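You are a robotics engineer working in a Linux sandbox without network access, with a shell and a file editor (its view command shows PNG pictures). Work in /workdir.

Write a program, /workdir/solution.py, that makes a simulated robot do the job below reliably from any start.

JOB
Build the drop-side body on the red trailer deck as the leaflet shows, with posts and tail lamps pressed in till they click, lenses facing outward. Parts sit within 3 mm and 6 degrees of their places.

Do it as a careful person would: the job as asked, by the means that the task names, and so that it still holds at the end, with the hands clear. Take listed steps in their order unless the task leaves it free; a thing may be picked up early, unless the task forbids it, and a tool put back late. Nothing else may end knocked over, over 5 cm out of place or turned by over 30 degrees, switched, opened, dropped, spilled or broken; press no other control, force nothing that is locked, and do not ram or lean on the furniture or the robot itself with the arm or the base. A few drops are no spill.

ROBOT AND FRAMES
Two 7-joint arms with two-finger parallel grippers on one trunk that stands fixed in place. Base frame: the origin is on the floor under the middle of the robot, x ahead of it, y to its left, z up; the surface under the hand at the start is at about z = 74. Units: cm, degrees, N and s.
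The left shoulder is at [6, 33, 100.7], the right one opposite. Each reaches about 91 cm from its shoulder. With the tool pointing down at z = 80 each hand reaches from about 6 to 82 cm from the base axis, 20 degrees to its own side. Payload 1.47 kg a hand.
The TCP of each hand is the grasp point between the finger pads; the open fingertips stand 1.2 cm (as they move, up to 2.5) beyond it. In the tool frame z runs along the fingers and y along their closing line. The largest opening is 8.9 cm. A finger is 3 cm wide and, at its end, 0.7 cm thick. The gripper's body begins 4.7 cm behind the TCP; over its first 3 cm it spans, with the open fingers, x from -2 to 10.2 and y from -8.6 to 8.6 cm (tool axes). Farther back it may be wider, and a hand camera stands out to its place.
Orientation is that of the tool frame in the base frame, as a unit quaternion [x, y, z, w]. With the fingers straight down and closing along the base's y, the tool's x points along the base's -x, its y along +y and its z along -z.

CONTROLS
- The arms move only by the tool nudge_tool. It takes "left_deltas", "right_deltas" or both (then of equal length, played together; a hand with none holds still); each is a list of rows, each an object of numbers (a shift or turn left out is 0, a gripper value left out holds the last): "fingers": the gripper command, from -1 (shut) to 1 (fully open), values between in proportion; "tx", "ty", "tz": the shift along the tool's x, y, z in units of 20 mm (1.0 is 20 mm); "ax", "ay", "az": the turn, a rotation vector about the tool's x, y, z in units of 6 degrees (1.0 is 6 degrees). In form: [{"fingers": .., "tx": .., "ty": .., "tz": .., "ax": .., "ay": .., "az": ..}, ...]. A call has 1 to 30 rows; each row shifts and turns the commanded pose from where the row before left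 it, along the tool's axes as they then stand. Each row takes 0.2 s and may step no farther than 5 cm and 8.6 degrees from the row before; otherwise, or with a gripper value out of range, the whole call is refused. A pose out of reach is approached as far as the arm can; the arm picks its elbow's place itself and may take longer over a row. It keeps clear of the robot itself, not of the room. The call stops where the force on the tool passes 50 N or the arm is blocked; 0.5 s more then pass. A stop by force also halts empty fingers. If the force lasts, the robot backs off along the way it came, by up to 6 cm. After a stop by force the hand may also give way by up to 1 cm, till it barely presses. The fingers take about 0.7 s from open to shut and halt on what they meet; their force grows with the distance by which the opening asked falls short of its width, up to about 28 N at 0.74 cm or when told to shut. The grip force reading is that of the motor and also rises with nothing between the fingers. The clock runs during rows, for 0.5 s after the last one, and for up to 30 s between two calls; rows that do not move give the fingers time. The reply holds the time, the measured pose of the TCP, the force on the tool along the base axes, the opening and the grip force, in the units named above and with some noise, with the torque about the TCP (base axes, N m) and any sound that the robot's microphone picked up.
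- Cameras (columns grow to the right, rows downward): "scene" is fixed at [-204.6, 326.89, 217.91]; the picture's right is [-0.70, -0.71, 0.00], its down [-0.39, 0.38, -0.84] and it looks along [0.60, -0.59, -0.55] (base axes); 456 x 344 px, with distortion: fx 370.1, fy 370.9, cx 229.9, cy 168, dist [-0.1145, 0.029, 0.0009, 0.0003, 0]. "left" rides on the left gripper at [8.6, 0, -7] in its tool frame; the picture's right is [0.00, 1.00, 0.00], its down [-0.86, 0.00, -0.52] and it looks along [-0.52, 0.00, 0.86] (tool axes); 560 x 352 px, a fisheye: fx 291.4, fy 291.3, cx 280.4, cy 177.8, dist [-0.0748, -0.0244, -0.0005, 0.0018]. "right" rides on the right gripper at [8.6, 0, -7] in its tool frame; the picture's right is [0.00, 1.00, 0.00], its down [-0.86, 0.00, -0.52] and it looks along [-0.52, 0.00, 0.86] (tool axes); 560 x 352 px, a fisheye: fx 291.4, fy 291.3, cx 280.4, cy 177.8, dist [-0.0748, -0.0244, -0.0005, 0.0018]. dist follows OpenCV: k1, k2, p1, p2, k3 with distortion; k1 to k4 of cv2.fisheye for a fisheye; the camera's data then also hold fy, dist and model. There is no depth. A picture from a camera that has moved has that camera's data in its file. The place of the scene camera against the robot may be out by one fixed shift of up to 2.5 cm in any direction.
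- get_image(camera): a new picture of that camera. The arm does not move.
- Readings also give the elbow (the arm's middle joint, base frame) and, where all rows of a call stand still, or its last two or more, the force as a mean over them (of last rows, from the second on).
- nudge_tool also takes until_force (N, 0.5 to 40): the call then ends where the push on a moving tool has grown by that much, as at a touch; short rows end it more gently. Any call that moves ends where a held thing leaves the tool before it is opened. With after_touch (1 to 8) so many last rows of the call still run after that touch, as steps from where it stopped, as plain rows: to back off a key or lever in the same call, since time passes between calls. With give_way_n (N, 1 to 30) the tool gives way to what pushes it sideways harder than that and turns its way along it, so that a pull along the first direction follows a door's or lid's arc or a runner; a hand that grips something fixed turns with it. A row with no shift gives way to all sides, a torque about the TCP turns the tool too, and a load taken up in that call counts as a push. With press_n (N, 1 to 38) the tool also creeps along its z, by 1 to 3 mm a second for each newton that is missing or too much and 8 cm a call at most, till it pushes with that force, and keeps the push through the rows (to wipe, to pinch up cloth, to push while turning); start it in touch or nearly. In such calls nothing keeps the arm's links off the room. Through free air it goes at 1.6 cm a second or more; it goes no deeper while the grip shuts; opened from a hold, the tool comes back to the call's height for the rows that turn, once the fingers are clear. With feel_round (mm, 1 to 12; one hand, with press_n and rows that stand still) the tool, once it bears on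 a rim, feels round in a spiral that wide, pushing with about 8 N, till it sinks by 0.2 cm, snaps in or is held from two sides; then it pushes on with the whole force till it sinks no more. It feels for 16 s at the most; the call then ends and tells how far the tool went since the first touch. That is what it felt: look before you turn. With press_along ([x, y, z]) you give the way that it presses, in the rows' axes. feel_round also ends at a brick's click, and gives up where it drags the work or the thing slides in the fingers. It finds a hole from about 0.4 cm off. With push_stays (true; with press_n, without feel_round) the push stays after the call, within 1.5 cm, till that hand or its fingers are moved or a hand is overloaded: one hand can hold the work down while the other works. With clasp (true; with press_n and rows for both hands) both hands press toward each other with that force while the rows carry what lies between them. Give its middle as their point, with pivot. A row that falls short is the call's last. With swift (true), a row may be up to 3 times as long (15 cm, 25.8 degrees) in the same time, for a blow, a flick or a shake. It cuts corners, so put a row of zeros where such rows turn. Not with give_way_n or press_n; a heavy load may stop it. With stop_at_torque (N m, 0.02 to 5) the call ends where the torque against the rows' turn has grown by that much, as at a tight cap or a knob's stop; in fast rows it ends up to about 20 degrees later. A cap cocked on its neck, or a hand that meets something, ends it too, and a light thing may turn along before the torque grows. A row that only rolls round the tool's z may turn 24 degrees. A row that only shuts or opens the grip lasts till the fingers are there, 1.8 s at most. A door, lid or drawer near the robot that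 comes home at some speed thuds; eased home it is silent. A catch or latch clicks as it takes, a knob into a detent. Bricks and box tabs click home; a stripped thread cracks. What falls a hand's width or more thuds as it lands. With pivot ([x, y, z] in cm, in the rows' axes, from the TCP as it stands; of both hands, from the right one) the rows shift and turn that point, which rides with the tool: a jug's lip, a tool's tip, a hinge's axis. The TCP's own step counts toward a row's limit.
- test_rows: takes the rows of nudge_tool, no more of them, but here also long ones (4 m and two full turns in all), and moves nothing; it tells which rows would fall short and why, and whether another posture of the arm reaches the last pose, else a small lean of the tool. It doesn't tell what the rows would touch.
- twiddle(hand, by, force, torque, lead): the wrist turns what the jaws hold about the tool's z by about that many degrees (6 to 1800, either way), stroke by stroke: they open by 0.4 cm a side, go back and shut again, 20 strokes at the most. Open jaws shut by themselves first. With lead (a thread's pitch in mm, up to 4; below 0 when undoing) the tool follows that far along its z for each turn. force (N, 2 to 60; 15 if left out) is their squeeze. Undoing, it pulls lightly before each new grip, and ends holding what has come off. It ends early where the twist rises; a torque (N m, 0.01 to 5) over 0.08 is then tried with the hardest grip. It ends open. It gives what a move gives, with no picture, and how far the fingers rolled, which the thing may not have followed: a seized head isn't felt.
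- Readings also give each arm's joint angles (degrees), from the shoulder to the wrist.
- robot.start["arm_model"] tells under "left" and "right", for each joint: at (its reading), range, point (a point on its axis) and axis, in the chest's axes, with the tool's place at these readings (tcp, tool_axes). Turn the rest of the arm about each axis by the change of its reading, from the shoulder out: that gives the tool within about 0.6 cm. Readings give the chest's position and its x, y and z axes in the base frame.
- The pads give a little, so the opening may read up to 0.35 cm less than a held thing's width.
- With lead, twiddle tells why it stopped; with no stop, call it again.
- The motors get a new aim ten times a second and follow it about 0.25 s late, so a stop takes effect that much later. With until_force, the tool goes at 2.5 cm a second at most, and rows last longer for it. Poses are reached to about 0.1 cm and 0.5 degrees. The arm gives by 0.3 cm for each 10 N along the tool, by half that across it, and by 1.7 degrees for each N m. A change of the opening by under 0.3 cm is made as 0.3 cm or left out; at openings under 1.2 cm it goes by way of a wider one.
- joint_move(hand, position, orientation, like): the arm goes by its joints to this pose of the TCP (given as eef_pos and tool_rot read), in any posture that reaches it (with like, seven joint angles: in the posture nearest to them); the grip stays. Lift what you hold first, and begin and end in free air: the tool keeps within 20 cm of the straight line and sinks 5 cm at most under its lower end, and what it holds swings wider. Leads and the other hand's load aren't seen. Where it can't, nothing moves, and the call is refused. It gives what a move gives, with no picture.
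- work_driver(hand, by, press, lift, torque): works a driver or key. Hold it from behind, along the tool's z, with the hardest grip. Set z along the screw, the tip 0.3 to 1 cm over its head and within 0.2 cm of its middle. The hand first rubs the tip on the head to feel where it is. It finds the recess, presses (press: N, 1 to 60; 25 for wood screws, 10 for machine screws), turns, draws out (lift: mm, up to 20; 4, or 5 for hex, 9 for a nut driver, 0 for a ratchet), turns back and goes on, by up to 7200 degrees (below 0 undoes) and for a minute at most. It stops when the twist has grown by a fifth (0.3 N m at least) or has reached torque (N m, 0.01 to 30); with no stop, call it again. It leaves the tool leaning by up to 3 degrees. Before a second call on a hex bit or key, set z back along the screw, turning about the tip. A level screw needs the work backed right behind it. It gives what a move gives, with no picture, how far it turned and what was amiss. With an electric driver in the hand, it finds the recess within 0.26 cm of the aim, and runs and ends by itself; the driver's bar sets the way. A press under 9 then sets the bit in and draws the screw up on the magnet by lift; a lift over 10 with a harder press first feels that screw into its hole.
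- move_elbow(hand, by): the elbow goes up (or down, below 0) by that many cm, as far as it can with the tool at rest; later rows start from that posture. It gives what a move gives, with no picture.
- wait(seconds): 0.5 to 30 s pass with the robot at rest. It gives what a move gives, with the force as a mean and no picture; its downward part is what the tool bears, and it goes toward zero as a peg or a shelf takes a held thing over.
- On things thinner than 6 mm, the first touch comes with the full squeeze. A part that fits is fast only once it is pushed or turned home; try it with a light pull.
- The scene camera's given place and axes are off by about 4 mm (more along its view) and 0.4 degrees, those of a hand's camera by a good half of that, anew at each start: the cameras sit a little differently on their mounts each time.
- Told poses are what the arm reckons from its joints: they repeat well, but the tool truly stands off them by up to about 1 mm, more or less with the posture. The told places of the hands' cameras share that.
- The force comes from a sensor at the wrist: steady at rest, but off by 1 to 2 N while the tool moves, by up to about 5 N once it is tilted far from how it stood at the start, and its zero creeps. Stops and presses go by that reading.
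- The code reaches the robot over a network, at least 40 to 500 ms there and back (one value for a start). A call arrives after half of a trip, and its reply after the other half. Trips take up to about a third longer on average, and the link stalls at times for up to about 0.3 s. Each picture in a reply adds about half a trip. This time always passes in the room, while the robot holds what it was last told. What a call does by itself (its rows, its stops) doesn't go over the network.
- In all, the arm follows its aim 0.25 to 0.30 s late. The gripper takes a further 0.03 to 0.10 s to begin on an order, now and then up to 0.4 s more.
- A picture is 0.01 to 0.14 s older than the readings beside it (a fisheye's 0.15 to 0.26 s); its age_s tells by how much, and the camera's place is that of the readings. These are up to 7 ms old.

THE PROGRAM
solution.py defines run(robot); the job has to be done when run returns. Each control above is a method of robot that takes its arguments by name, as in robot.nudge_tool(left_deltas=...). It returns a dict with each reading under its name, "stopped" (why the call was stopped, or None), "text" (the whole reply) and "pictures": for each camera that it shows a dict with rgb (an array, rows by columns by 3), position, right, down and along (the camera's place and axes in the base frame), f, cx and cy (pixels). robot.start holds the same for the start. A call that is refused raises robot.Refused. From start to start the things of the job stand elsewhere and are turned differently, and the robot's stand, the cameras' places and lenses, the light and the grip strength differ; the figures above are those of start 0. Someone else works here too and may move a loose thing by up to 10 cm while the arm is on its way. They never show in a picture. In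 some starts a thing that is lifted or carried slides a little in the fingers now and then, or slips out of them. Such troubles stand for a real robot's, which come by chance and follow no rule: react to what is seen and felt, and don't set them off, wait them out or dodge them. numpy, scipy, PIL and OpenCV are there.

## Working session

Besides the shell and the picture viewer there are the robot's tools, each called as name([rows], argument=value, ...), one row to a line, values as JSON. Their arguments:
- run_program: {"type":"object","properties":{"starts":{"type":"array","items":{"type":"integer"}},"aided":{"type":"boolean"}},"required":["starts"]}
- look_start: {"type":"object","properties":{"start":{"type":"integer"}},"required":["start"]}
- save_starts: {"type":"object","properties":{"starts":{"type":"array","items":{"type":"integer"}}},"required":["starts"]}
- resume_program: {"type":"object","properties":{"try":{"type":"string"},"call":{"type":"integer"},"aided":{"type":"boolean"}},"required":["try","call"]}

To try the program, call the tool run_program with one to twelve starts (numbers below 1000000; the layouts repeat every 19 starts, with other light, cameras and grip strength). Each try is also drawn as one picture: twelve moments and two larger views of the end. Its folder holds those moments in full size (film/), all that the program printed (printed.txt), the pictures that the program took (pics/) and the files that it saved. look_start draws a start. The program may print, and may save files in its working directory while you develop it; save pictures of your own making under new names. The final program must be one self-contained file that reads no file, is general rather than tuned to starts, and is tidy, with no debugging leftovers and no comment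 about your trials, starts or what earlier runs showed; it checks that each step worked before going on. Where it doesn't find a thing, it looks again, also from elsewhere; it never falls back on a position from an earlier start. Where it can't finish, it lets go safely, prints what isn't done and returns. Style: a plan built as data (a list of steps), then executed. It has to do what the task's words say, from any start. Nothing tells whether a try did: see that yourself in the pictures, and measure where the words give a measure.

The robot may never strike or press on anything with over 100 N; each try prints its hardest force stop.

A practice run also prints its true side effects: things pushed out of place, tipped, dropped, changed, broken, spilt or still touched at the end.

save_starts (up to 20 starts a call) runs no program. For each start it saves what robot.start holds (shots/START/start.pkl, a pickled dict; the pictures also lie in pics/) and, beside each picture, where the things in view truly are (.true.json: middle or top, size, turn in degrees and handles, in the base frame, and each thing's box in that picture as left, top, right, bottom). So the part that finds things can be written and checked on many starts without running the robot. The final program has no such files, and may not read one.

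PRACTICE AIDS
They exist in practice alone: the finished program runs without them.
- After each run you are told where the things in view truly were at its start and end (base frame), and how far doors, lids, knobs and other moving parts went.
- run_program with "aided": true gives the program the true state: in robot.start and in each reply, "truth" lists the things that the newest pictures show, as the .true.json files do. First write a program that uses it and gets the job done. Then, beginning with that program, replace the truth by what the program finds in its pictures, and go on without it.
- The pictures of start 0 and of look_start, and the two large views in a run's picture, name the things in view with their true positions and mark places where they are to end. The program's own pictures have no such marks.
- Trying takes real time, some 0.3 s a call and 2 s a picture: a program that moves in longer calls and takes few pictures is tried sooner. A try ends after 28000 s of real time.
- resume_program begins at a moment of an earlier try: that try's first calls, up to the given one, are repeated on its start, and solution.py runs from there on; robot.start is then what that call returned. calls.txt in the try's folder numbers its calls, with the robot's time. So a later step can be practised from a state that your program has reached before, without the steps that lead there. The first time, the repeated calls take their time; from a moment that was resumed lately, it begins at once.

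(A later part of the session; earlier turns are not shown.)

```bash
cd /workdir && cat src/65_scout.py
```

```text
# ---------------------------------------------------------------- looking

FROM_ABOVE = ((0, 31), (90, 25), (-90, 25), (-150, 10))  # bearings from the shoulder's side, and leans
ASLANT = ((0, 5), (80, 10))
RESTING = (0.5, 0.5, 0.03, 0.05, 0.05, 3.0)  # the freedoms of a thing on the table
SINKING = (0.06, 0.02, 0.25, 0.2, 1.5, 0.2)  # and those of a part between the fingers
SLIDING = (0.45, 0.05, 0.45, 0.5, 4.0, 0.5)
SURE, LIKELY, FAINT = 0.3, 0.19, 0.04  # merits of a sighting


def gaze(arm, point, span, bearing, lean):
    """The tool's pose from which its camera looks at the point from so far away."""
    tool = turn(z=bearing) @ turn(y=lean) @ DOWN
    camera = tool @ arm.mount
    return moved(tool, np.asarray(point) - span * camera[:3, 2] - camera[:3, 3])


def level(T, rests):
    """The pose nearest to T in which the thing lies exactly as in one of these rests."""
    rest = min((rest for rest, _ in rests), key=lambda rest: np.linalg.norm(rest[2] - T[2]))
    return pose((T[0, 3], T[1, 3], rest[2, 3]), (turn(z=heading(T @ inverse(rest))) @ rest)[:3, :3])


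def square(centre, half):
    return centre[:2] + [(-half, -half), (half, half)]


class Scout:
    """Keeps the bench true to what the cameras show."""

    def __init__(self, bench, pilot):
        self.bench, self.pilot, self.clutter = bench, pilot, None

    def glance(self, arm, tool):
        """A view from this pose, in which the hand's load counts as part of the fingers."""
        if arm.partner.load is None:
            self.pilot.park(arm.partner)
        if arm.load is None and arm.opening < WIDE_OPEN - 0.5:
            if hand_body(WIDE_OPEN).at(arm.T).touches(self.pilot.room_for(arm), 1.0):
                self.pilot.travel(arm, tool)
            arm.set_fingers(WIDE_OPEN)
        self.pilot.travel(arm, tool)
        view = arm.look()
        if arm.load is not None:
            view.fingers = Solids.join([view.fingers, arm.load.kind.shape.solids.at(arm.load.T)])
        return view

    def look_around(self, arm, point, span, angles=FROM_ABOVE):
        """Views of a point from several sides, each from as near as the hand can get."""
        inward = (arm.kinematics.shoulder - point) * (1, 1, 0)
        body, views = Body.join([arm.body, hand_body(WIDE_OPEN)]), []
        for bearing, lean in angles:
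            bearing += np.degrees(np.arctan2(inward[1], inward[0]))
            tools = [gaze(arm, point + pull * unit(inward) + (0, aside, 0), span + back, bearing, lean) for pull, aside, back in
                     sorted(itertools.product(range(0, 31, 3), (0, 6, 12), (0, 5, 10, 16)), key=sum)]
            room = self.bench.room(without=[arm.load])
            free = (tool for tool, strain in zip(tools, arm.kinematics.solve(tools)[1])
                    if strain < 15 and not body.at(tool).touches(room, 4.0))
            with suppress(Trouble):
                views += [self.glance(arm, tool) for tool in itertools.islice(free, 1)]
        return views

    def side_view(self, arm, part, leans=(31, 10)):
        """A view across a long part, which shows both of its ends."""
        inward = arm.kinematics.shoulder - part.centre
        bearing = (heading(part.T) - np.degrees(np.arctan2(inward[1], inward[0]))) % 180 - 90
        for lean in leans:
            for view in self.look_around(arm, part.centre, 25, [(bearing, lean)]):
                return view
        raise Trouble("there is no view of the %s" % part.kind.name)

    def flank_view(self, arm, part):
        """A slanting view of either flank of a long part that the other hand holds."""
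        options = sorted(itertools.product((0, 5, 11), (0, -20, 20, -40, 40), (-20, -5, -35), (90, -90)),
                         key=lambda option: option[0] + abs(option[1]) / 5 + abs(option[2] + 20) / 5)
        tools = [gaze(arm, part.centre, 25 + back, heading(part.T) + side + askew, lean) for back, askew, lean, side in options]
        room, body = self.pilot.room_for(arm), hand_body(WIDE_OPEN)
        free = (tool for tool, strain in zip(tools, arm.kinematics.solve(tools)[1])
                if strain < 15 and not body.at(tool).touches(room, 3.0))
        for tool in itertools.islice(free, 4):
            with suppress(Trouble):
                return self.glance(arm, tool)
        raise Trouble("there is no view of the %s" % part.kind.name)

    def overview(self, span=44):
        """Views that cover the whole work area."""
        views = []
        for arm in self.bench.arms:
            for x, y, lean in ((66, 36, 22), (58, 8, 31)):
                with suppress(Trouble):
                    views.append(self.glance(arm, gaze(arm, (x, y * arm.side, TABLE_Z), span, 180, lean)))
        return views

    def locate(self, sightings, shape, views, area, sure, likely):
        """The best sighting's pose, or None.  Unless it is sure, it gets closer looks, which join the views."""
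        doubted = []
        for fit in sightings(views, area) if views else []:
            centre = carry(fit.T, shape.centre)
            if fit.merit > sure:
                return fit.T
            if fit.merit > FAINT and len(doubted) < 3 and all(np.linalg.norm(centre - place) > 5 for place in doubted):
                doubted.append(centre)
                views += self.look_around(self.scout_for(centre), centre, 23, ASLANT)
                closer = sightings(best_views(views, centre, 4), square(centre, 8 + 1.5 * shape.radius))
                fit = max([replace(fit, merit=0.8 * fit.merit)] + closer, key=lambda fit: fit.merit)
                if fit.merit > likely:
                    return fit.T
        return None

    def discover(self, kind, views):
        """Adds a thing of this kind to the bench; the list of views grows if it takes more looks."""
        def sightings(views, area):
            return search(ColourMap(views, self.bench.solids(), area), shape, rests, kind.colours)

        shape = Shape.group([(kind.shape, np.eye(4))] + [(part.shape, T) for part, T in kind.load])
        for rests, span in ((kind.lying(TABLE_Z)[:1], 38), (kind.lying(TABLE_Z), 50), (kind.lying(TABLE_Z), None)):
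            T = self.locate(sightings, shape, views, WORK_AREA, SURE, LIKELY)
            if T is not None:
                return self.bench.add(kind, level(T, rests))
            views += self.overview(span) if span else []
        raise Impasse("the %s is nowhere to be seen" % kind.name)

    def survey(self, pictures):
        """Finds the deck, calibrates the cameras on it, and then finds everything else."""
        bench = self.bench
        views = [View(arm.hand, pictures[arm.hand], arm.T, arm.mount, arm.balance) for arm in bench.arms]
        views += self.overview()
        deck = bench.deck = self.discover(DECK, views)
        close = [view for arm in bench.arms[::-1] for view in self.look_around(arm, deck.T[:3, 3], 29)]
        others = Solids.join([TABLE, DECK.shape.solids.subset(slice(3)).at(deck.T)])
        front = max((deck.T @ side for side in BOTH_SIDES),
                    key=lambda T: verify(LEDGES, T, (0.3, 0.3, 0.03, 0.1, 0.1, 0.5), views + close, others, (5, 3, 2)).support)
        T, mounts = calibrate(front, close)
        deck.put(T, None)
        for viewer in views + bench.arms:
            viewer.mount = mounts.get(viewer.hand, viewer.mount)
        views += close
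        for kind in (COMB, POST_BLOCK, BOW_RACK, POLE_REST):
            self.discover(kind, views)
        bench.add(LEAFLET, find_leaflet(views, bench.solids()).T)
        bench.clutter = Clutter(views, bench.solids()).pieces()
        for kind in (TOOLBOX, LAMP, LAMP, EXTINGUISHER, LAMP_BLOCK):
            self.discover(kind, views)
        self.clutter = Clutter(views, bench.solids())
        bench.clutter = self.clutter.pieces()

    def scout_for(self, point):
        """The arm that is to look at a point: the one that is busy anyway, else the nearer one."""
        return min(self.bench.arms, key=lambda arm: (arm.load is None, np.linalg.norm(arm.kinematics.shoulder - point)))

    def find_again(self, thing):
        """Searches for a thing that has been moved or dropped: first nearby, then all over the table."""
        def sightings(views, area):
            return search(ColourMap(views, known, area), shape, rests, kind.colours, tumbled=kind.entry > 0)

        bench, kind, shape = self.bench, thing.kind, self.bench.shape_of(thing)
        known = bench.scenery(without=bench.family(thing) + [arm.load for arm in bench.arms])
        centre = np.r_[thing.centre[:2], TABLE_Z + 2]
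        views = self.look_around(self.scout_for(centre), centre, 32, FROM_ABOVE[:3])
        if thing.socket:
            holder, local = thing.socket
            fit = verify(shape, holder.T @ local, (0.3, 0.3, 0.3, 2, 2, 3), views, known, (5, 3, 2))
            taken = any(other.kind is kind and distance(other.T, fit.T) < 1 for other in bench.others([thing]))
            if not taken and fit.merit > LIKELY and fit.good(0.45 if kind is POLE else 0.6):
                return thing.put(fit.T, holder)
        rests = [rest for height in (bench.floors(centre) if kind.entry else [TABLE_Z]) for rest in kind.lying(height)]
        for area, span, likely in ((square(centre, 16 + shape.radius), 44, SURE), (WORK_AREA, 36, SURE), (WORK_AREA, None, LIKELY)):
            T = self.locate(sightings, shape, views, area, np.inf if kind.entry else SURE, likely)
            if T is not None:
                if distance(T, thing.T) < 0.5:
                    thing.clarity *= 0.7
                flat = level(T, rests)
                leans = kind.entry and shape.offset(flat, T) > 0.3
                return self.note_place(thing, T if leans else flat, views)
            views += self.overview(span) if span else []
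        raise Impasse("the %s is nowhere to be seen" % kind.name)

    def note_place(self, thing, T, views):
        """Puts a thing where it was found, and learns what room it has.  A standing panel is seen from the side."""
        if thing.kind.marks:
            T = max((T, T @ UPSIDE_DOWN), key=lambda T: T[:3, 2] @ thing.T[:3, 2])
        thing.put(T, None)
        for view in views:
            self.clutter.carve(view, self.bench.solids())
        self.bench.clutter = self.clutter.pieces()
        views = best_views(views, thing.centre, 4)
        if thing.kind.marks and abs(T[2, 1]) < 0.7:
            with suppress(Trouble):
                views.append(self.side_view(self.scout_for(thing.centre), thing, (-15, 0)))
        self.turn_upright(thing, views)

    def turn_upright(self, thing, views):
        """A loose panel's outline does not tell its top from its foot; its markings do."""
        if thing.kind.marks and uprightness(thing.kind, thing.T, [self.sight(view, thing) for view in views]) < -0.02:
            thing.put(thing.T @ UPSIDE_DOWN, thing.parent)

    def sight(self, view, thing):
        """A view with all that it shows besides this thing and what that bears."""
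        partner = next(arm for arm in self.bench.arms if arm.hand != view.hand)
        return view, Solids.join([self.bench.solids(without=self.bench.family(thing)), view.fingers, partner.solids])

    def refit(self, view, thing, freedom, pivot, reaches=(6, 3, 2), offset=np.eye(4)):
        """The fit, in one view, of a thing with all that it bears."""
        shape, sight = self.bench.shape_of(thing), self.sight(view, thing)
        fit = fit_shape(shape, thing.T @ pivot @ offset @ inverse(pivot), freedom, [sight], reaches, pivot)
        if thing.kind is POLE:  # only its caps tell where it lies lengthwise, and its gleaming outline is faint
            along = cap_offset(fit.T, *sight)
            if abs(along) > 0.45:
                fit = fit_shape(shape, fit.T @ shift(along), freedom, [sight], reaches, pivot)
            fit.support *= 1.35
        return fit

    def is_there(self, view, part, fit, support):
        """Whether the view shows both the edges and the colours of a part where a fit has it."""
        return fit.good(support) and colour_agreement(part.kind.shape, fit.T, [self.sight(view, part)])[0] > 0.5

    def confirm(self, view, thing, point):
        """Corrects the pose of a thing on the table around a point of it.  If it is gone, calls the move off."""
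        fit = self.refit(view, thing, RESTING, inverse(thing.T) @ pose(point), (12, 6, 3, 2))
        if thing.kind.entry and thing.kind is not POLE:
            known = Solids.join([self.bench.solids(without=[thing]), view.fingers])
            rest = shift(*-thing.T[:2, 3]) @ thing.T
            rivals = search(ColourMap([view], known, square(point, 5)), thing.kind.shape, [(rest, 360)], thing.kind.colours, 4)
            fit = max([fit] + [rival for rival in rivals if rival.support > fit.support + 0.03 and rival.good()], key=lambda fit: fit.support)
        if not fit.good(thing.clarity):
            thing.lose()
            raise Trouble("the %s was not where it had been" % thing.kind.name)
        before = thing.T
        thing.put(thing.kind.twin_near(fit.T, before), thing.parent)
        self.turn_upright(thing, [view])
        if thing.kind.shape.offset(thing.T, before) > 1.0:
            raise Trouble("the %s lies otherwise than it seemed" % thing.kind.name)

    def confirm_part(self, view, part):
        """The same for a part wherever it is: loose, in a holder, on the deck or in the other hand."""
        if part.parent is None:
            return self.confirm(view, part, part.centre)
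        if isinstance(part.parent, Thing):
            self.confirm(view, part.parent, part.centre)
        elif not self.refit(view, part, (0.3, 0.15, 0.05, 0.5, 0.5, 2), pose(part.kind.shape.centre)).good(0.5):
            self.refit_load(view, part.parent)
        freedom = (0.02 if part.kind is POLE else 0.3, 0.15, 0.05, 0.5, 0.5, 2)
        fit = self.refit(view, part, freedom, pose(part.kind.shape.centre))
        if fit.good(0.4):
            part.put(fit.T, part.parent)
        elif isinstance(part.parent, Thing):
            part.lose()
            raise Trouble("the %s was not in its place" % part.kind.name)

    def swung_fits(self, view, arm, support):
        """What a wide search finds for a part that has slid or swung between the fingers."""
        slips = [shift(x, 0, z) @ turn(y=angle)
                 for x, z in ((0, 0), (-0.8, 0.6), (0.8, 0.6)) for angle in range(-35, 36, 7)]
        fits = [self.refit(view, arm.load, SLIDING, arm.grip.tool, (9, 5, 3, 2), slip) for slip in slips]
        return [fit for fit in fits if self.is_there(view, arm.load, fit, support)]

    def refit_load(self, view, arm):
        """Corrects the pose of a part that has sunk between the fingers by its weight; True if it may have moved."""
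        part, tool = arm.load, arm.grip.tool
        slopes = {max(-20, round(np.degrees(np.arctan2(-T[2, 0], -T[2, 2])), -1)) for T in (arm.T, arm.took_at)}
        fits = [self.refit(view, part, SINKING, tool @ turn(y=slope), offset=shift(z=drop))
                for slope in slopes for drop in (0, 0.35, 0.7, 1.1)]
        unclear = not any(fit.good(0.5) for fit in fits)
        if unclear and not part.kind.is_long:
            fits += self.swung_fits(view, arm, 0.55)
        slips = [(fit, six_of(inverse(part.T @ tool) @ fit.T @ tool)) for fit in fits if fit.good(0.4)]
        if not slips:
            return True
        _, slip = max(slips, key=lambda option: option[0].support - 0.3 * np.linalg.norm(option[1][:3]))
        slid = np.linalg.norm(slip[:3]) > 0.25 or abs(slip[4]) > 2.5
        part.put(part.T @ tool @ twist(slip if slid else 0.3 * slip) @ inverse(tool), arm)
        return slid or unclear

    def confirm_load(self, view, arm, in_doubt=False):
        """Checks how a part sits in the hand.  A long one is seen only edge on: in doubt, the other hand looks."""
        if (self.refit_load(view, arm) or in_doubt) and arm.load.kind.is_long:
            self.confirm_from_side(arm)

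    def confirm_from_side(self, arm):
        """Corrects the pose of a held part by a view of the other hand, which the deck ties to this one's."""
        part, deck = arm.load, self.bench.deck
        with suppress(Trouble):
            view = self.flank_view(arm.partner, part)
            seen = self.refit(view, deck, (0.3, 0.3, 0.2, 0.2, 0.2, 1), inverse(deck.T) @ pose(part.centre))
            if seen.good(0.45, 60):
                view.tool = deck.T @ inverse(seen.T) @ view.tool
            fit = self.refit(view, part, SLIDING, arm.grip.tool, (12, 8, 5, 3, 2))
            if not fit.good(0.6):
                fit = max([fit] + self.swung_fits(view, arm, fit.support + 0.05), key=lambda fit: fit.support)
            if self.is_there(view, part, fit, 0.45):
                part.put(fit.T, arm)
        self.pilot.park(arm.partner)
        if part.lost:
            raise Trouble("the %s slipped out of the fingers" % part.kind.name)

    def misfit(self, view, part):
        """How far a part is off the pose that it should have, in cm and degrees.  Corrects that pose."""
        self.confirm(view, part.parent or part, part.centre)
        should, pivot = part.T, pose(part.kind.shape.centre)
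        if part.kind is POLE:
            fit = self.refit(view, part, (0.8, 0.3, 0.1, 1.5, 1.5, 2), pivot, (10, 6, 3, 2))
        else:
            fit = self.refit(view, part, (0.1, 0.25, 0.2, 1.5, 1.5, 2), pivot)
        if not self.is_there(view, part, fit, 0.35):
            part.lose()
            raise Trouble("the %s is not in its place" % part.kind.name)
        part.put(fit.T, part.parent)
        off = (inverse(should @ pivot) @ fit.T @ pivot)[:3, 3]
        return np.linalg.norm(off * (1, 0.3, 0.3) if part.kind is POLE else off), angle_between(fit.T, should)
```

```bash
cd /workdir && cat src/40_arms.py src/50_bench.py; cat src/25_kinds.py
```

```text
# ---------------------------------------------------------------- the arms

WRIST = 24.7  # how far the wrist's middle lies behind the TCP


class Trouble(Exception):
    """A move did not go as planned; planning anew may help."""


class Impasse(Exception):
    """The job cannot be finished."""


class Kinematics:
    """The joints of one arm.  Every method works on many postures at once."""

    def __init__(self, start, hand):
        model = start["arm_model"][hand]
        chest = pose(start["chest position"], np.array(start["chest axes"]).T)
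        self.rest, self.limits = np.array(model["at"]), np.array(model["range"])
        self.points, self.axes = carry(chest, model["point"]), unit(np.array(model["axis"]) @ chest[:3, :3].T)
        self.tool = chest @ pose(model["tcp"], Rotation.from_matrix(np.array(model["tool_axes"]).T).as_matrix())
        self.shoulder = self.points[0]

    def forward(self, joints):
        """The tool's poses, and the points and axes of the joints."""
        count = len(joints)
        R, t = np.tile(np.eye(3), (count, 1, 1)), np.zeros((count, 3))
        points, axes = np.empty((count, 7, 3)), np.empty((count, 7, 3))
        for i, angle in enumerate(np.radians(joints - self.rest).T):
            points[:, i], axes[:, i] = R @ self.points[i] + t, R @ self.axes[i]
            K = np.cross(np.eye(3), self.axes[i])
            R = R @ (np.eye(3) + np.sin(angle)[:, None, None] * K + (1 - np.cos(angle))[:, None, None] * (K @ K))
            t = points[:, i] - R @ self.points[i]
        tools = np.tile(np.eye(4), (count, 1, 1))
        tools[:, :3, :3], tools[:, :3, 3] = R @ self.tool[:3, :3], R @ self.tool[:3, 3] + t
        return tools, points, axes

    def slack(self, tools):
        """How much farther the arm could stretch at these poses."""
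        way = tools[..., :3, 2]
        wrist = tools[..., :3, 3] - WRIST * way - self.shoulder
        along = (wrist * way).sum(axis=-1)
        across = np.sqrt(np.maximum((wrist * wrist).sum(axis=-1) - along ** 2, 0))
        return 64.8 - np.hypot(along, across - 7.6)

    def solve(self, tools):
        """Elbow-up postures for these poses, and the strain of each: infinite where there is none."""
        tools = np.asarray(tools).reshape(-1, 4, 4)
        joints, strain = np.zeros((len(tools), 7)), np.full(len(tools), np.inf)
        slack = self.slack(tools)
        some = slack > 0.5
        goal, free = tools[some], [0, 1, 3, 4, 5, 6]
        wrist = goal[:, :3, 3] - WRIST * goal[:, :3, 2] - self.shoulder
        q = np.tile([0.0, 15, 0, 90, 0, 70, 0], (len(goal), 1))
        q[:, 0] = np.degrees(np.arctan2(wrist[:, 1], wrist[:, 0])) * self.axes[0, 2]
        now, _, axes = self.forward(q)
        between_x = np.swapaxes(now[:, :3, :3], 1, 2) @ goal[:, :3, :3]
        roll = np.arctan2(between_x[:, 1, 0] - between_x[:, 0, 1], between_x[:, 0, 0] + between_x[:, 1, 1])
        q[:, 6] = np.degrees(roll) * np.sign(self.axes[6] @ self.tool[:3, 2])
        busy = np.ones(len(goal), bool)
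        for _ in range(30):
            if not busy.any():
                break
            now, points, axes = self.forward(q[busy])
            twisted = Rotation.from_matrix(goal[busy, :3, :3] @ np.swapaxes(now[:, :3, :3], 1, 2)).as_rotvec()
            error = np.c_[goal[busy, :3, 3] - now[:, :3, 3], 30 * twisted]
            J = np.concatenate([np.cross(axes, now[:, None, :3, 3] - points), 30 * axes], axis=2)[:, free]
            step = np.degrees(np.linalg.solve(J @ np.swapaxes(J, 1, 2) + np.eye(6), J @ error[..., None])[..., 0])
            step *= np.minimum(1, 25 / (np.abs(step).max(axis=1, keepdims=True) + 1e-9))
            q[np.ix_(busy, free)] += step
            q[:, 3] = np.clip(q[:, 3], 24, 175)
            busy[busy] = np.linalg.norm(error, axis=1) > 0.05
        q[:, [0, 4, 6]] = (q[:, [0, 4, 6]] + 180) % 360 - 180
        margin = np.minimum(q - self.limits[:, 0], self.limits[:, 1] - q).min(axis=1)
        cost = (np.maximum(0, 3 - slack[some]) * 6 + np.maximum(0, 30 - margin) * 0.6
                + np.maximum(0, 35 - q[:, 5]) * 0.6 + np.maximum(0, 12 - q[:, 5]) * 3)
        joints[some], strain[some] = q, np.where(~busy & (margin > 8) & (q[:, 5] > 1), cost, np.inf)
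        return joints, strain


class Arm:
    """One arm: its latest readings, the pose that it was last told, its camera and what it holds."""

    def __init__(self, robot, hand):
        self.robot, self.hand = robot, hand
        self.kinematics = Kinematics(robot.start, hand)
        self.side = np.sign(self.kinematics.shoulder[1])
        self.berth = shift(27, 40 * self.side, 108) @ turn(z=180) @ DOWN  # where it waits while the other works
        self.partner = self.load = self.grip = None
        self.clicked = False
        self.read(robot.start)
        self.aim = self.took_at = self.T
        picture = robot.start["pictures"][hand]
        self.told_mount = self.mount = inverse(self.T) @ camera_pose(picture)
        self.balance = white_balance(picture["rgb"])

    def read(self, reply):
        rotation = Rotation.from_quat(reply[self.hand + "_tool_rot"]).as_matrix()
        self.T = pose(reply[self.hand + "_eef_pos"], rotation)
        self.joints = np.array(reply[self.hand + "_joint angles"], float)
        self.opening = float(reply[self.hand + "_width"])
        self.force = np.array(reply[self.hand + "_wrist_force"], float)

    def _call(self, control, **arguments):
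        reply = control(**arguments)
        self.read(reply)
        self.partner.read(reply)
        self.stopped = reply.get("stopped")
        self.clicked |= any(sound in str(reply.get("heard")) for sound in ("snap", "click"))
        for arm in (self, self.partner):
            if arm.load is not None and arm.opening < arm.grip.width and not arm.grip.closes_at(arm.opening):
                part, arm.load, arm.grip, self.aim = arm.load, None, None, self.T
                part.lose()
                raise Trouble("the %s slipped out of the fingers" % part.kind.name)

    @property
    def body(self):
        """The room that the hand and its load need, in the tool's frame."""
        hand = hand_body(round(self.opening, 1))
        return hand if self.load is None else Body.join([hand, self.load.kind.shape.body.at(self.load.local)])

    @property
    def solids(self):
        return Solids.of(finger_pieces(self.opening) + housing_pieces()).at(self.T)

    @property
    def downward(self):
        """The way down in the tool's axes."""
        return [float(x) for x in -self.T[2, :3]]

    def look(self):
        picture = self.robot.get_image(camera=self.hand)["pictures"][self.hand]
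        self.T = camera_pose(picture) @ inverse(self.told_mount)
        return View(self.hand, picture, self.T, self.mount, self.balance, self.opening)

    def _play(self, rows, **options):
        self._call(self.robot.nudge_tool, **{self.hand + "_deltas": rows}, **options)

    def slide(self, *targets, pace=4.0, still=0, **options):
        """Moves the tool in straight lines through the targets, at so many cm a row; False if it was stopped."""
        rows, passed = [], [self.aim]
        for target in targets:
            count = max(1, int(np.ceil(max(distance(self.aim, target) / pace, angle_between(self.aim, target) / 8))))
            way = [between(self.aim, target, i / count) for i in range(count + 1)]
            rows += [dict(zip(("tx", "ty", "tz", "ax", "ay", "az"),
                              map(float, six_of(inverse(a) @ b) / (2, 2, 2, 6, 6, 6)))) for a, b in zip(way, way[1:])]
            self.aim = target
            passed += way[1:]
        rows += [{"tz": 0.0} for _ in range(still)]
        for first in range(0, len(rows), 30):
            self._play(rows[first:first + 30], **options)
            if self.stopped and "row's line" in self.stopped and targets:
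                line = [between(a, b, share) for a, b in zip(passed, passed[1:]) for share in np.linspace(0, 1, 21)]
                self.aim = min(line, key=lambda T: distance(T, self.T))
            elif self.stopped or "press_n" in options:
                self.aim = self.T
            if self.stopped:
                return False
        if distance(self.aim, self.T) > 0.25 or angle_between(self.aim, self.T) > 1.0:
            self.aim = self.T
        return True

    def set_fingers(self, opening):
        self._play([{"fingers": float(np.clip(2 * opening / WIDE_OPEN - 1, -1, 1))}])
        if self.stopped:
            self.aim = self.T

    def swing(self, target, posture, splits=2):
        """Goes to a pose by the joints, in shorter legs if that is refused; False if it did not get there."""
        try:
            self._call(self.robot.joint_move, hand=self.hand, position=target[:3, 3].tolist(),
                       orientation=Rotation.from_matrix(target[:3, :3]).as_quat().tolist(), like=posture.tolist())
        except self.robot.Refused:
            halfway = (self.joints + posture) / 2
            legs = ((self.kinematics.forward(halfway[None])[0][0], halfway), (target, posture))
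            return splits > 0 and all(self.swing(*leg, splits - 1) for leg in legs)
        arrived = not self.stopped and distance(self.T, target) < 1.0
        self.aim = target if arrived else self.T
        return arrived


# ---------------------------------------------------------------- what is where

@dataclass(eq=False)
class Thing:
    """A thing on the bench.  It rides with its parent, if it has one: a holder, the deck or an arm."""
    kind: Kind
    local: np.ndarray
    parent: object = None
    seat: np.ndarray = None  # where it has been fitted
    socket: tuple = None     # the holder and the pose in it that it last left or was about to take
    lost: bool = False
    refits: int = 0          # how often it had to be fitted anew
    clarity: float = 0.5     # the share of its edges that a view has to show to confirm it

    @property
    def T(self):
        return self.local if self.parent is None else self.parent.T @ self.local

    @property
    def centre(self):
        return carry(self.T, self.kind.shape.centre)

    def put(self, T, parent):
        self.local, self.parent, self.lost = (T if parent is None else inverse(parent.T) @ T), parent, False

    def lose(self):
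        """Notes that the thing is no longer where it was."""
        if isinstance(self.parent, Thing):
            self.socket = self.socket or (self.parent, self.local)
        self.put(self.T, None)
        self.seat, self.lost = None, True


class Bench:
    """All that is known of the table and the things on it.  Until seen, its right end and its back count as taken."""

    def __init__(self, arms):
        self.arms, self.things, self.deck = arms, [], None
        wall = min([-53] + [arm.body.at(arm.T).points[:, 1].min() - 2 for arm in arms])
        self.clutter = [block(ANY, (-30, 120), (-90, wall), (70, 200)), block(ANY, (86, 120), (-70, 130), (70, 102))]

    @property
    def comb(self):
        return next(thing for thing in self.things if thing.kind is COMB)

    def add(self, kind, T):
        thing = Thing(kind, T)
        self.things += [thing] + [Thing(part, local, thing) for part, local in kind.load]
        return thing

    def family(self, thing):
        return [thing] + [other for other in self.things if other.parent is thing]

    def shape_of(self, thing):
        """The shape of a thing together with all that it bears."""
        return Shape.group([(member.kind.shape, inverse(thing.T) @ member.T) for member in self.family(thing)])

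    def others(self, without):
        return [thing for thing in self.things if thing not in without and not thing.lost]

    def solids(self, without=()):
        return Solids.join([TABLE] + [thing.kind.shape.solids.at(thing.T) for thing in self.others(without)])

    def scenery(self, without=()):
        """All that the cameras may see: the known things, the clutter and what lies in front of the table."""
        return Solids.join([self.solids(without), Solids.of(self.clutter + [FOREGROUND])])

    def room(self, without=()):
        """All that a hand has to keep clear of, apart from the other hand."""
        fixed = Solids.join([TABLE, Solids.of(self.clutter)])
        tops = fixed.frames[:, :3, 3] + fixed.halves * UP
        return Body.join([Body(fixed, tops)] + [thing.kind.shape.body.at(thing.T) for thing in self.others(without)])

    def top(self):
        """The height of the highest thing of the kit that stands on the table."""
        standing = [thing for thing in self.others([arm.load for arm in self.arms]) if thing.kind is not LEAFLET]
        return max([TABLE_Z + 10] + [carry(thing.T, thing.kind.shape.body.points)[:, 2].max() for thing in standing])

    def floors(self, point):
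        """The heights of the flat tops around a point, on which a part that falls there can come to lie."""
        boards = [thing.kind.shape.solids.subset([0]).at(thing.T) for thing in self.others(()) if not thing.kind.entry]
        return [TABLE_Z] + [board.frames[0, 2, 3] + board.halves[0, 2] for board in boards if board.frames[0, 2, 2] > 0.99
                            and board.gaps(np.array([[point[0], point[1], TABLE_Z]]))[0, 0] < 12]


# ---------------------------------------------------------------- the kinds of things, and how to hold them

FEW_LEANS = (0, -20, 20)
LEANS = (0, -15, 15, -30, 30, -45, 45)
STEEP_LEANS = LEANS + (-60, 60)


@dataclass(eq=False)
class Grip:
    tool: np.ndarray   # the pose of the TCP in the part's frame
    width: float
    cost: float = 0.0
    play: float = 1.6  # how much wider the fingers stand as they come and go
    hold: int = -1     # grips that differ only by a symmetry of the part share this number

    @property
    def opening(self):
        return min(WIDE_OPEN, self.width + self.play)

    def closes_at(self, opening):
        """Whether shut fingers with this reading can have the part between them."""
        return max(self.width - 0.38, 0.2) < opening < self.width + 0.4

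    @cached_property
    def body(self):
        return hand_body(self.opening, self.width).at(self.tool)


def pinches(frame, width, depth, leans=LEANS, cost=0.0, play=Grip.play):
    """Grips that close along the y axis of a frame and reach down its z axis, so far past its origin."""
    grips = []
    for lean in leans:
        tip = turn(y=lean) @ shift(-HALF_FINGER * np.clip(lean / 30, -1, 1))
        lowest = tip[2, 3] - HALF_FINGER * abs(tip[2, 0])
        tool = frame @ shift(z=-depth - lowest) @ tip @ DOWN @ shift(z=-fingertip(width))
        grips += [Grip(tool @ side, width, cost + (lean / 18) ** 2, play) for side in BOTH_SIDES]
    return grips


def even_turns(count):
    return [turn(z=360 * i / count) for i in range(count)]


@dataclass(eq=False)
class Kind:
    name: str
    shape: Shape
    colours: tuple      # the colours that give it away
    rests: tuple = ()   # how it can lie on a flat top: its turn, and the yaw after which that looks the same
    twins: tuple = (np.eye(4),)  # the turns that leave it as it is
    holds: tuple = ()   # its grips, apart from those that its twins add
    entry: float = 0.0  # how far it sinks from the first touch of its socket to its seat
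    clicks: bool = False
    load: tuple = ()    # the parts that it holds at first, with their poses
    slack: tuple = (0.45, 5.0)  # how far it may seem to be off its seat, in cm and degrees
    marks: tuple = ()   # the heights of dark lines on its faces that tell its top from its foot

    @property
    def is_long(self):
        return self.shape.radius > 5

    @cached_property
    def grips(self):
        grips = {}
        for number, hold in enumerate(self.holds):
            behind_fingers = hold.body.solids.subset(slice(6, None))
            if not behind_fingers.meet(self.shape.body.points, 0.0):
                for tool in (twin @ hold.tool for twin in self.twins):
                    grips.setdefault(tuple(np.round(tool, 2).ravel() + 0.0), replace(hold, tool=tool, hold=number))
        return list(grips.values())

    def twin_near(self, T, other):
        """Of the poses in which the thing looks as it does at T, the one that is turned least from another."""
        return min((T @ twin for twin in self.twins), key=lambda T: angle_between(T, other))

    def lying(self, height):
        """Its poses at rest on a top of this height, over the origin, each with its period of yaw."""
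        return [(shift(z=height - carry(T, self.shape.face_points)[:, 2].min())
                 @ pose(-carry(T, self.shape.centre) * (1, 1, 0)) @ T, period) for T, period in self.rests]


def lamp_kind():
    """A lying lamp is taken low by its ends, which leaves their upper half to the other hand."""
    front, back = shift(0.5) @ turn(y=90), shift(-0.5) @ turn(y=-90)
    holds = (pinches(shift(z=1.6), 3.4, 0.7, (0, -15, 15, -30, 30))
             + pinches(shift(z=-0.87) @ front, 3.4, 0.83, (0,), cost=1)
             + pinches(shift(z=-0.87) @ back, 3.4, 1.03, (0,), cost=1)
             + pinches(shift(z=0.8) @ front, 3.4, 0.83, STEEP_LEANS, play=1.2)
             + pinches(shift(z=0.2) @ front, 3.4, 0.83, (45, 52), cost=4)
             + pinches(shift(z=1.4) @ front, 3.4, 0.83, (-45, -52), cost=4)
             + pinches(shift(z=0.3) @ front @ turn(z=90), 2.64, 0.83, STEEP_LEANS, cost=3, play=1.2)
             + pinches(shift(z=0.8) @ back, 3.4, 1.03)
             + pinches(turn(x=180), 3.4, 0.62, (0, -30, 30), cost=2))
    rests = ((turn(y=-90), 360), (turn(y=90), 360), (turn(x=180), 360))
    return Kind("tail lamp", lamp_shape(), (RED, AMBER, BLACK), rests, holds=holds, entry=1.02, clicks=True)


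def toolbox_kind():
    lid, end = shift(z=3.05), shift(0, 2.75, 1.5) @ turn(x=-90)
    holds = (pinches(lid @ turn(z=90), 2.8, 1.7) + pinches(lid, 5.6, 1.7, cost=1)
             + pinches(shift(1.39, 0, -0.45) @ turn(y=90), 5.5, 2.0, (0,), cost=2)
             + pinches(shift(1.39, 0, 1.5) @ turn(y=90), 5.5, 2.0, FEW_LEANS, cost=3)
             + pinches(turn(x=180), 5.5, 1.2, cost=3) + pinches(turn(x=180) @ turn(z=90), 2.7, 1.2, cost=3)
             + pinches(end @ turn(z=90), 2.8, 1.5, cost=3))
    rests = ((np.eye(4), 180), (turn(y=90), 360), (turn(x=180), 180), (turn(x=90), 360))
    return Kind("toolbox", toolbox_shape(), (GREEN,), rests, BOTH_SIDES, holds, POCKET_DEPTH)


def extinguisher_kind():
    holds = (pinches(shift(z=3.4), 1.35, 1.9, STEEP_LEANS)
             + pinches(shift(0.65, 0, -0.3) @ turn(y=90), 1.35, 1.12, (0, 20), cost=2)
             + pinches(shift(0.65, 0, 1.7) @ turn(y=90), 1.35, 1.12, cost=2))
    rests = ((np.eye(4), 1), (turn(y=90), 360))
    return Kind("fire extinguisher", extinguisher_shape(), (RED,), rests, even_turns(12), holds, POCKET_DEPTH)


def post_kind():
    holds = pinches(shift(z=POST_HEIGHT), 1.6, 2.45) + pinches(turn(x=180), 1.6, 1.5, FEW_LEANS, cost=3)
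    for z, leans in ((0.9, (0, 20)), (2.6, LEANS), (4.4, (0, -20))):
        holds += pinches(shift(0.8, 0, z) @ turn(y=90), 1.6, 1.35, leans, cost=2)
    return Kind("post", post_shape(), (RED,), ((turn(y=90), 360),), even_turns(4), holds, 1.3, clicks=True)


def panel_kind(name, colour, marks, height=4.6, thickness=0.6, **looks):
    holds = pinches(shift(7.55, 0, 2.3) @ turn(y=90), thickness, 2.6, cost=4)
    for x, cost in ((0, 0), (2.5, 1), (4.5, 2.5)):
        holds += pinches(shift(x, 0, height), thickness, 1.9, STEEP_LEANS, cost)
    for x in (0, 4.5):
        holds += pinches(shift(x) @ turn(y=180), thickness, 1.9, cost=4)
    for x in (0, -3.8, 3.8) + ((-2.0, 2.0) if "crest" in looks else (-6.0, 6.0)):
        holds += pinches(shift(x, 0.3, height / 2) @ turn(x=-90), height, 0.47, FEW_LEANS, 3 + abs(x) / 2, play=1.2)
    rests = ((turn(x=90), 360),)
    return Kind(name, panel_shape(colour, **looks), (colour,), rests, BOTH_SIDES, holds, POST_HEIGHT,
                slack=(0.16, 3.0), marks=marks)


def bow_kind():
    holds = pinches(shift(z=CRADLE_HEIGHT), 1.0, 1.1) + pinches(shift(4.0, 0, 6.63), 1.0, 1.1, cost=2)
    for x, z, slope in ((2.6, 6.52, 3), (4.4, 6.3, 8), (6.4, 5.85, 23), (8.0, 3.0, 90)):
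        for side in (1, -1):
            station = shift(side * x, 0, z) @ turn(y=side * slope)
            holds += pinches(station @ shift(y=0.5) @ turn(x=-90), 0.55, 0.85, FEW_LEANS, cost=2 + x / 3)
        if slope > 10:
            holds += pinches(station @ shift(z=0.27), 1.0, 1.1, (0, -30, 30), cost=30)
    holds += pinches(shift(3.0, 0, 6.25) @ turn(y=180), 1.0, 1.1, (0, -30, 30), cost=5)
    return Kind("roof bow", bow_shape(), (STEEL,), ((turn(x=90), 360),), BOTH_SIDES, holds, 1.1, slack=(0.3, 2.5))


def pole_kind():
    holds = [grip for x, cost in ((3.2, 0), (6.0, 1), (12.8, 6), (15.2, 9)) for grip in
             pinches(shift(x), 0.8, 0.9, (0, -20, 20, -40, 40, 60), cost) + pinches(shift(x), 0.8, 0.35, (0,), cost + 4)]
    twins = [side @ turn(x=roll) for side in BOTH_SIDES for roll in range(0, 360, 20)]
    return Kind("ridge pole", pole_shape(), (STEEL,), ((np.eye(4), 180),), twins, holds, 1.1, slack=(0.16, 3.0))


def holder_kind(name, shape, colours, period, load=(), holds=()):
    return Kind(name, shape, colours, ((np.eye(4), period),), holds=holds, load=load)


LAMP, TOOLBOX, EXTINGUISHER = lamp_kind(), toolbox_kind(), extinguisher_kind()
POST, BOW, POLE = post_kind(), bow_kind(), pole_kind()
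SIDE_PANEL = panel_kind("side panel", GREY, (1.02, 2.04, 3.06))
TAILGATE = panel_kind("tailgate", YELLOW, (0.75,), stripes=True)
HEADBOARD = panel_kind("headboard", BLUE, (), 6.8, 0.46, crest=True)

DECK = holder_kind("deck", deck_shape(), (RED, GREY), 360)
LEDGES = Shape.of(ledge_pieces(), 0.2)
POST_BLOCK = holder_kind("post block", board_shape(7.05, 4.4, 2.0), (RED,), 180,
                         [(POST, shift(x, y, 2.0)) for x in (-4.7, 0, 4.7) for y in (-2.35, 2.35)])
COMB = holder_kind("panel comb", comb_shape(), (GREY, YELLOW, BLUE), 360,
                   [(kind, shift(0, 3.3 * (slot - 2.5), 0.8))
                    for slot, kind in enumerate([SIDE_PANEL] * 4 + [TAILGATE, HEADBOARD])],
                   [grip for x in (-5.8, 5.8) for y in (-8.25, -4.95, 8.25)
                    for grip in pinches(shift(x, y, 2.2), 1.5, 0.8, (0, -15, 15), play=0.9)])
BOW_RACK = holder_kind("bow rack", board_shape(9.15, 5.4, 1.0), (STEEL,), 180, [(BOW, shift(0, y, 1.0)) for y in (-4, 0, 4)])
POLE_REST = holder_kind("pole rest", pole_rest_shape(), (STEEL, BROWN), 180, [(POLE, shift(z=3.4))])
LAMP_BLOCK = holder_kind("lamp block", lamp_block_shape(), (BROWN,), 180)
LEAFLET = holder_kind("leaflet", leaflet_shape(), (WHITE,), 360)


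@dataclass
class Step:
    """Parts of one kind that go to these seats on the deck, in any order."""
    kind: Kind
    seats: list


PLAN = [
    Step(LAMP, [shift(x, y) for x, y in LAMP_SLOTS]),
    Step(EXTINGUISHER, [shift(-19.97, 4.53, -POCKET_DEPTH)]),
    Step(TOOLBOX, [shift(-19.95, -2.4, -POCKET_DEPTH)]),
    Step(POST, [shift(x, y) for x, y in POST_HOLES]),
    Step(SIDE_PANEL, [shift(x, y) for x in (-8, 8) for y in (-8, 8)]),
    Step(TAILGATE, [shift(16) @ turn(z=90)]),
    Step(HEADBOARD, [shift(-16) @ turn(z=90)]),
    Step(BOW, [shift(x, 0, POST_HEIGHT) @ turn(z=90) for x in (-16, 0, 16)]),
    Step(POLE, [shift(z=POST_HEIGHT + CRADLE_HEIGHT + 0.45)]),
]
```

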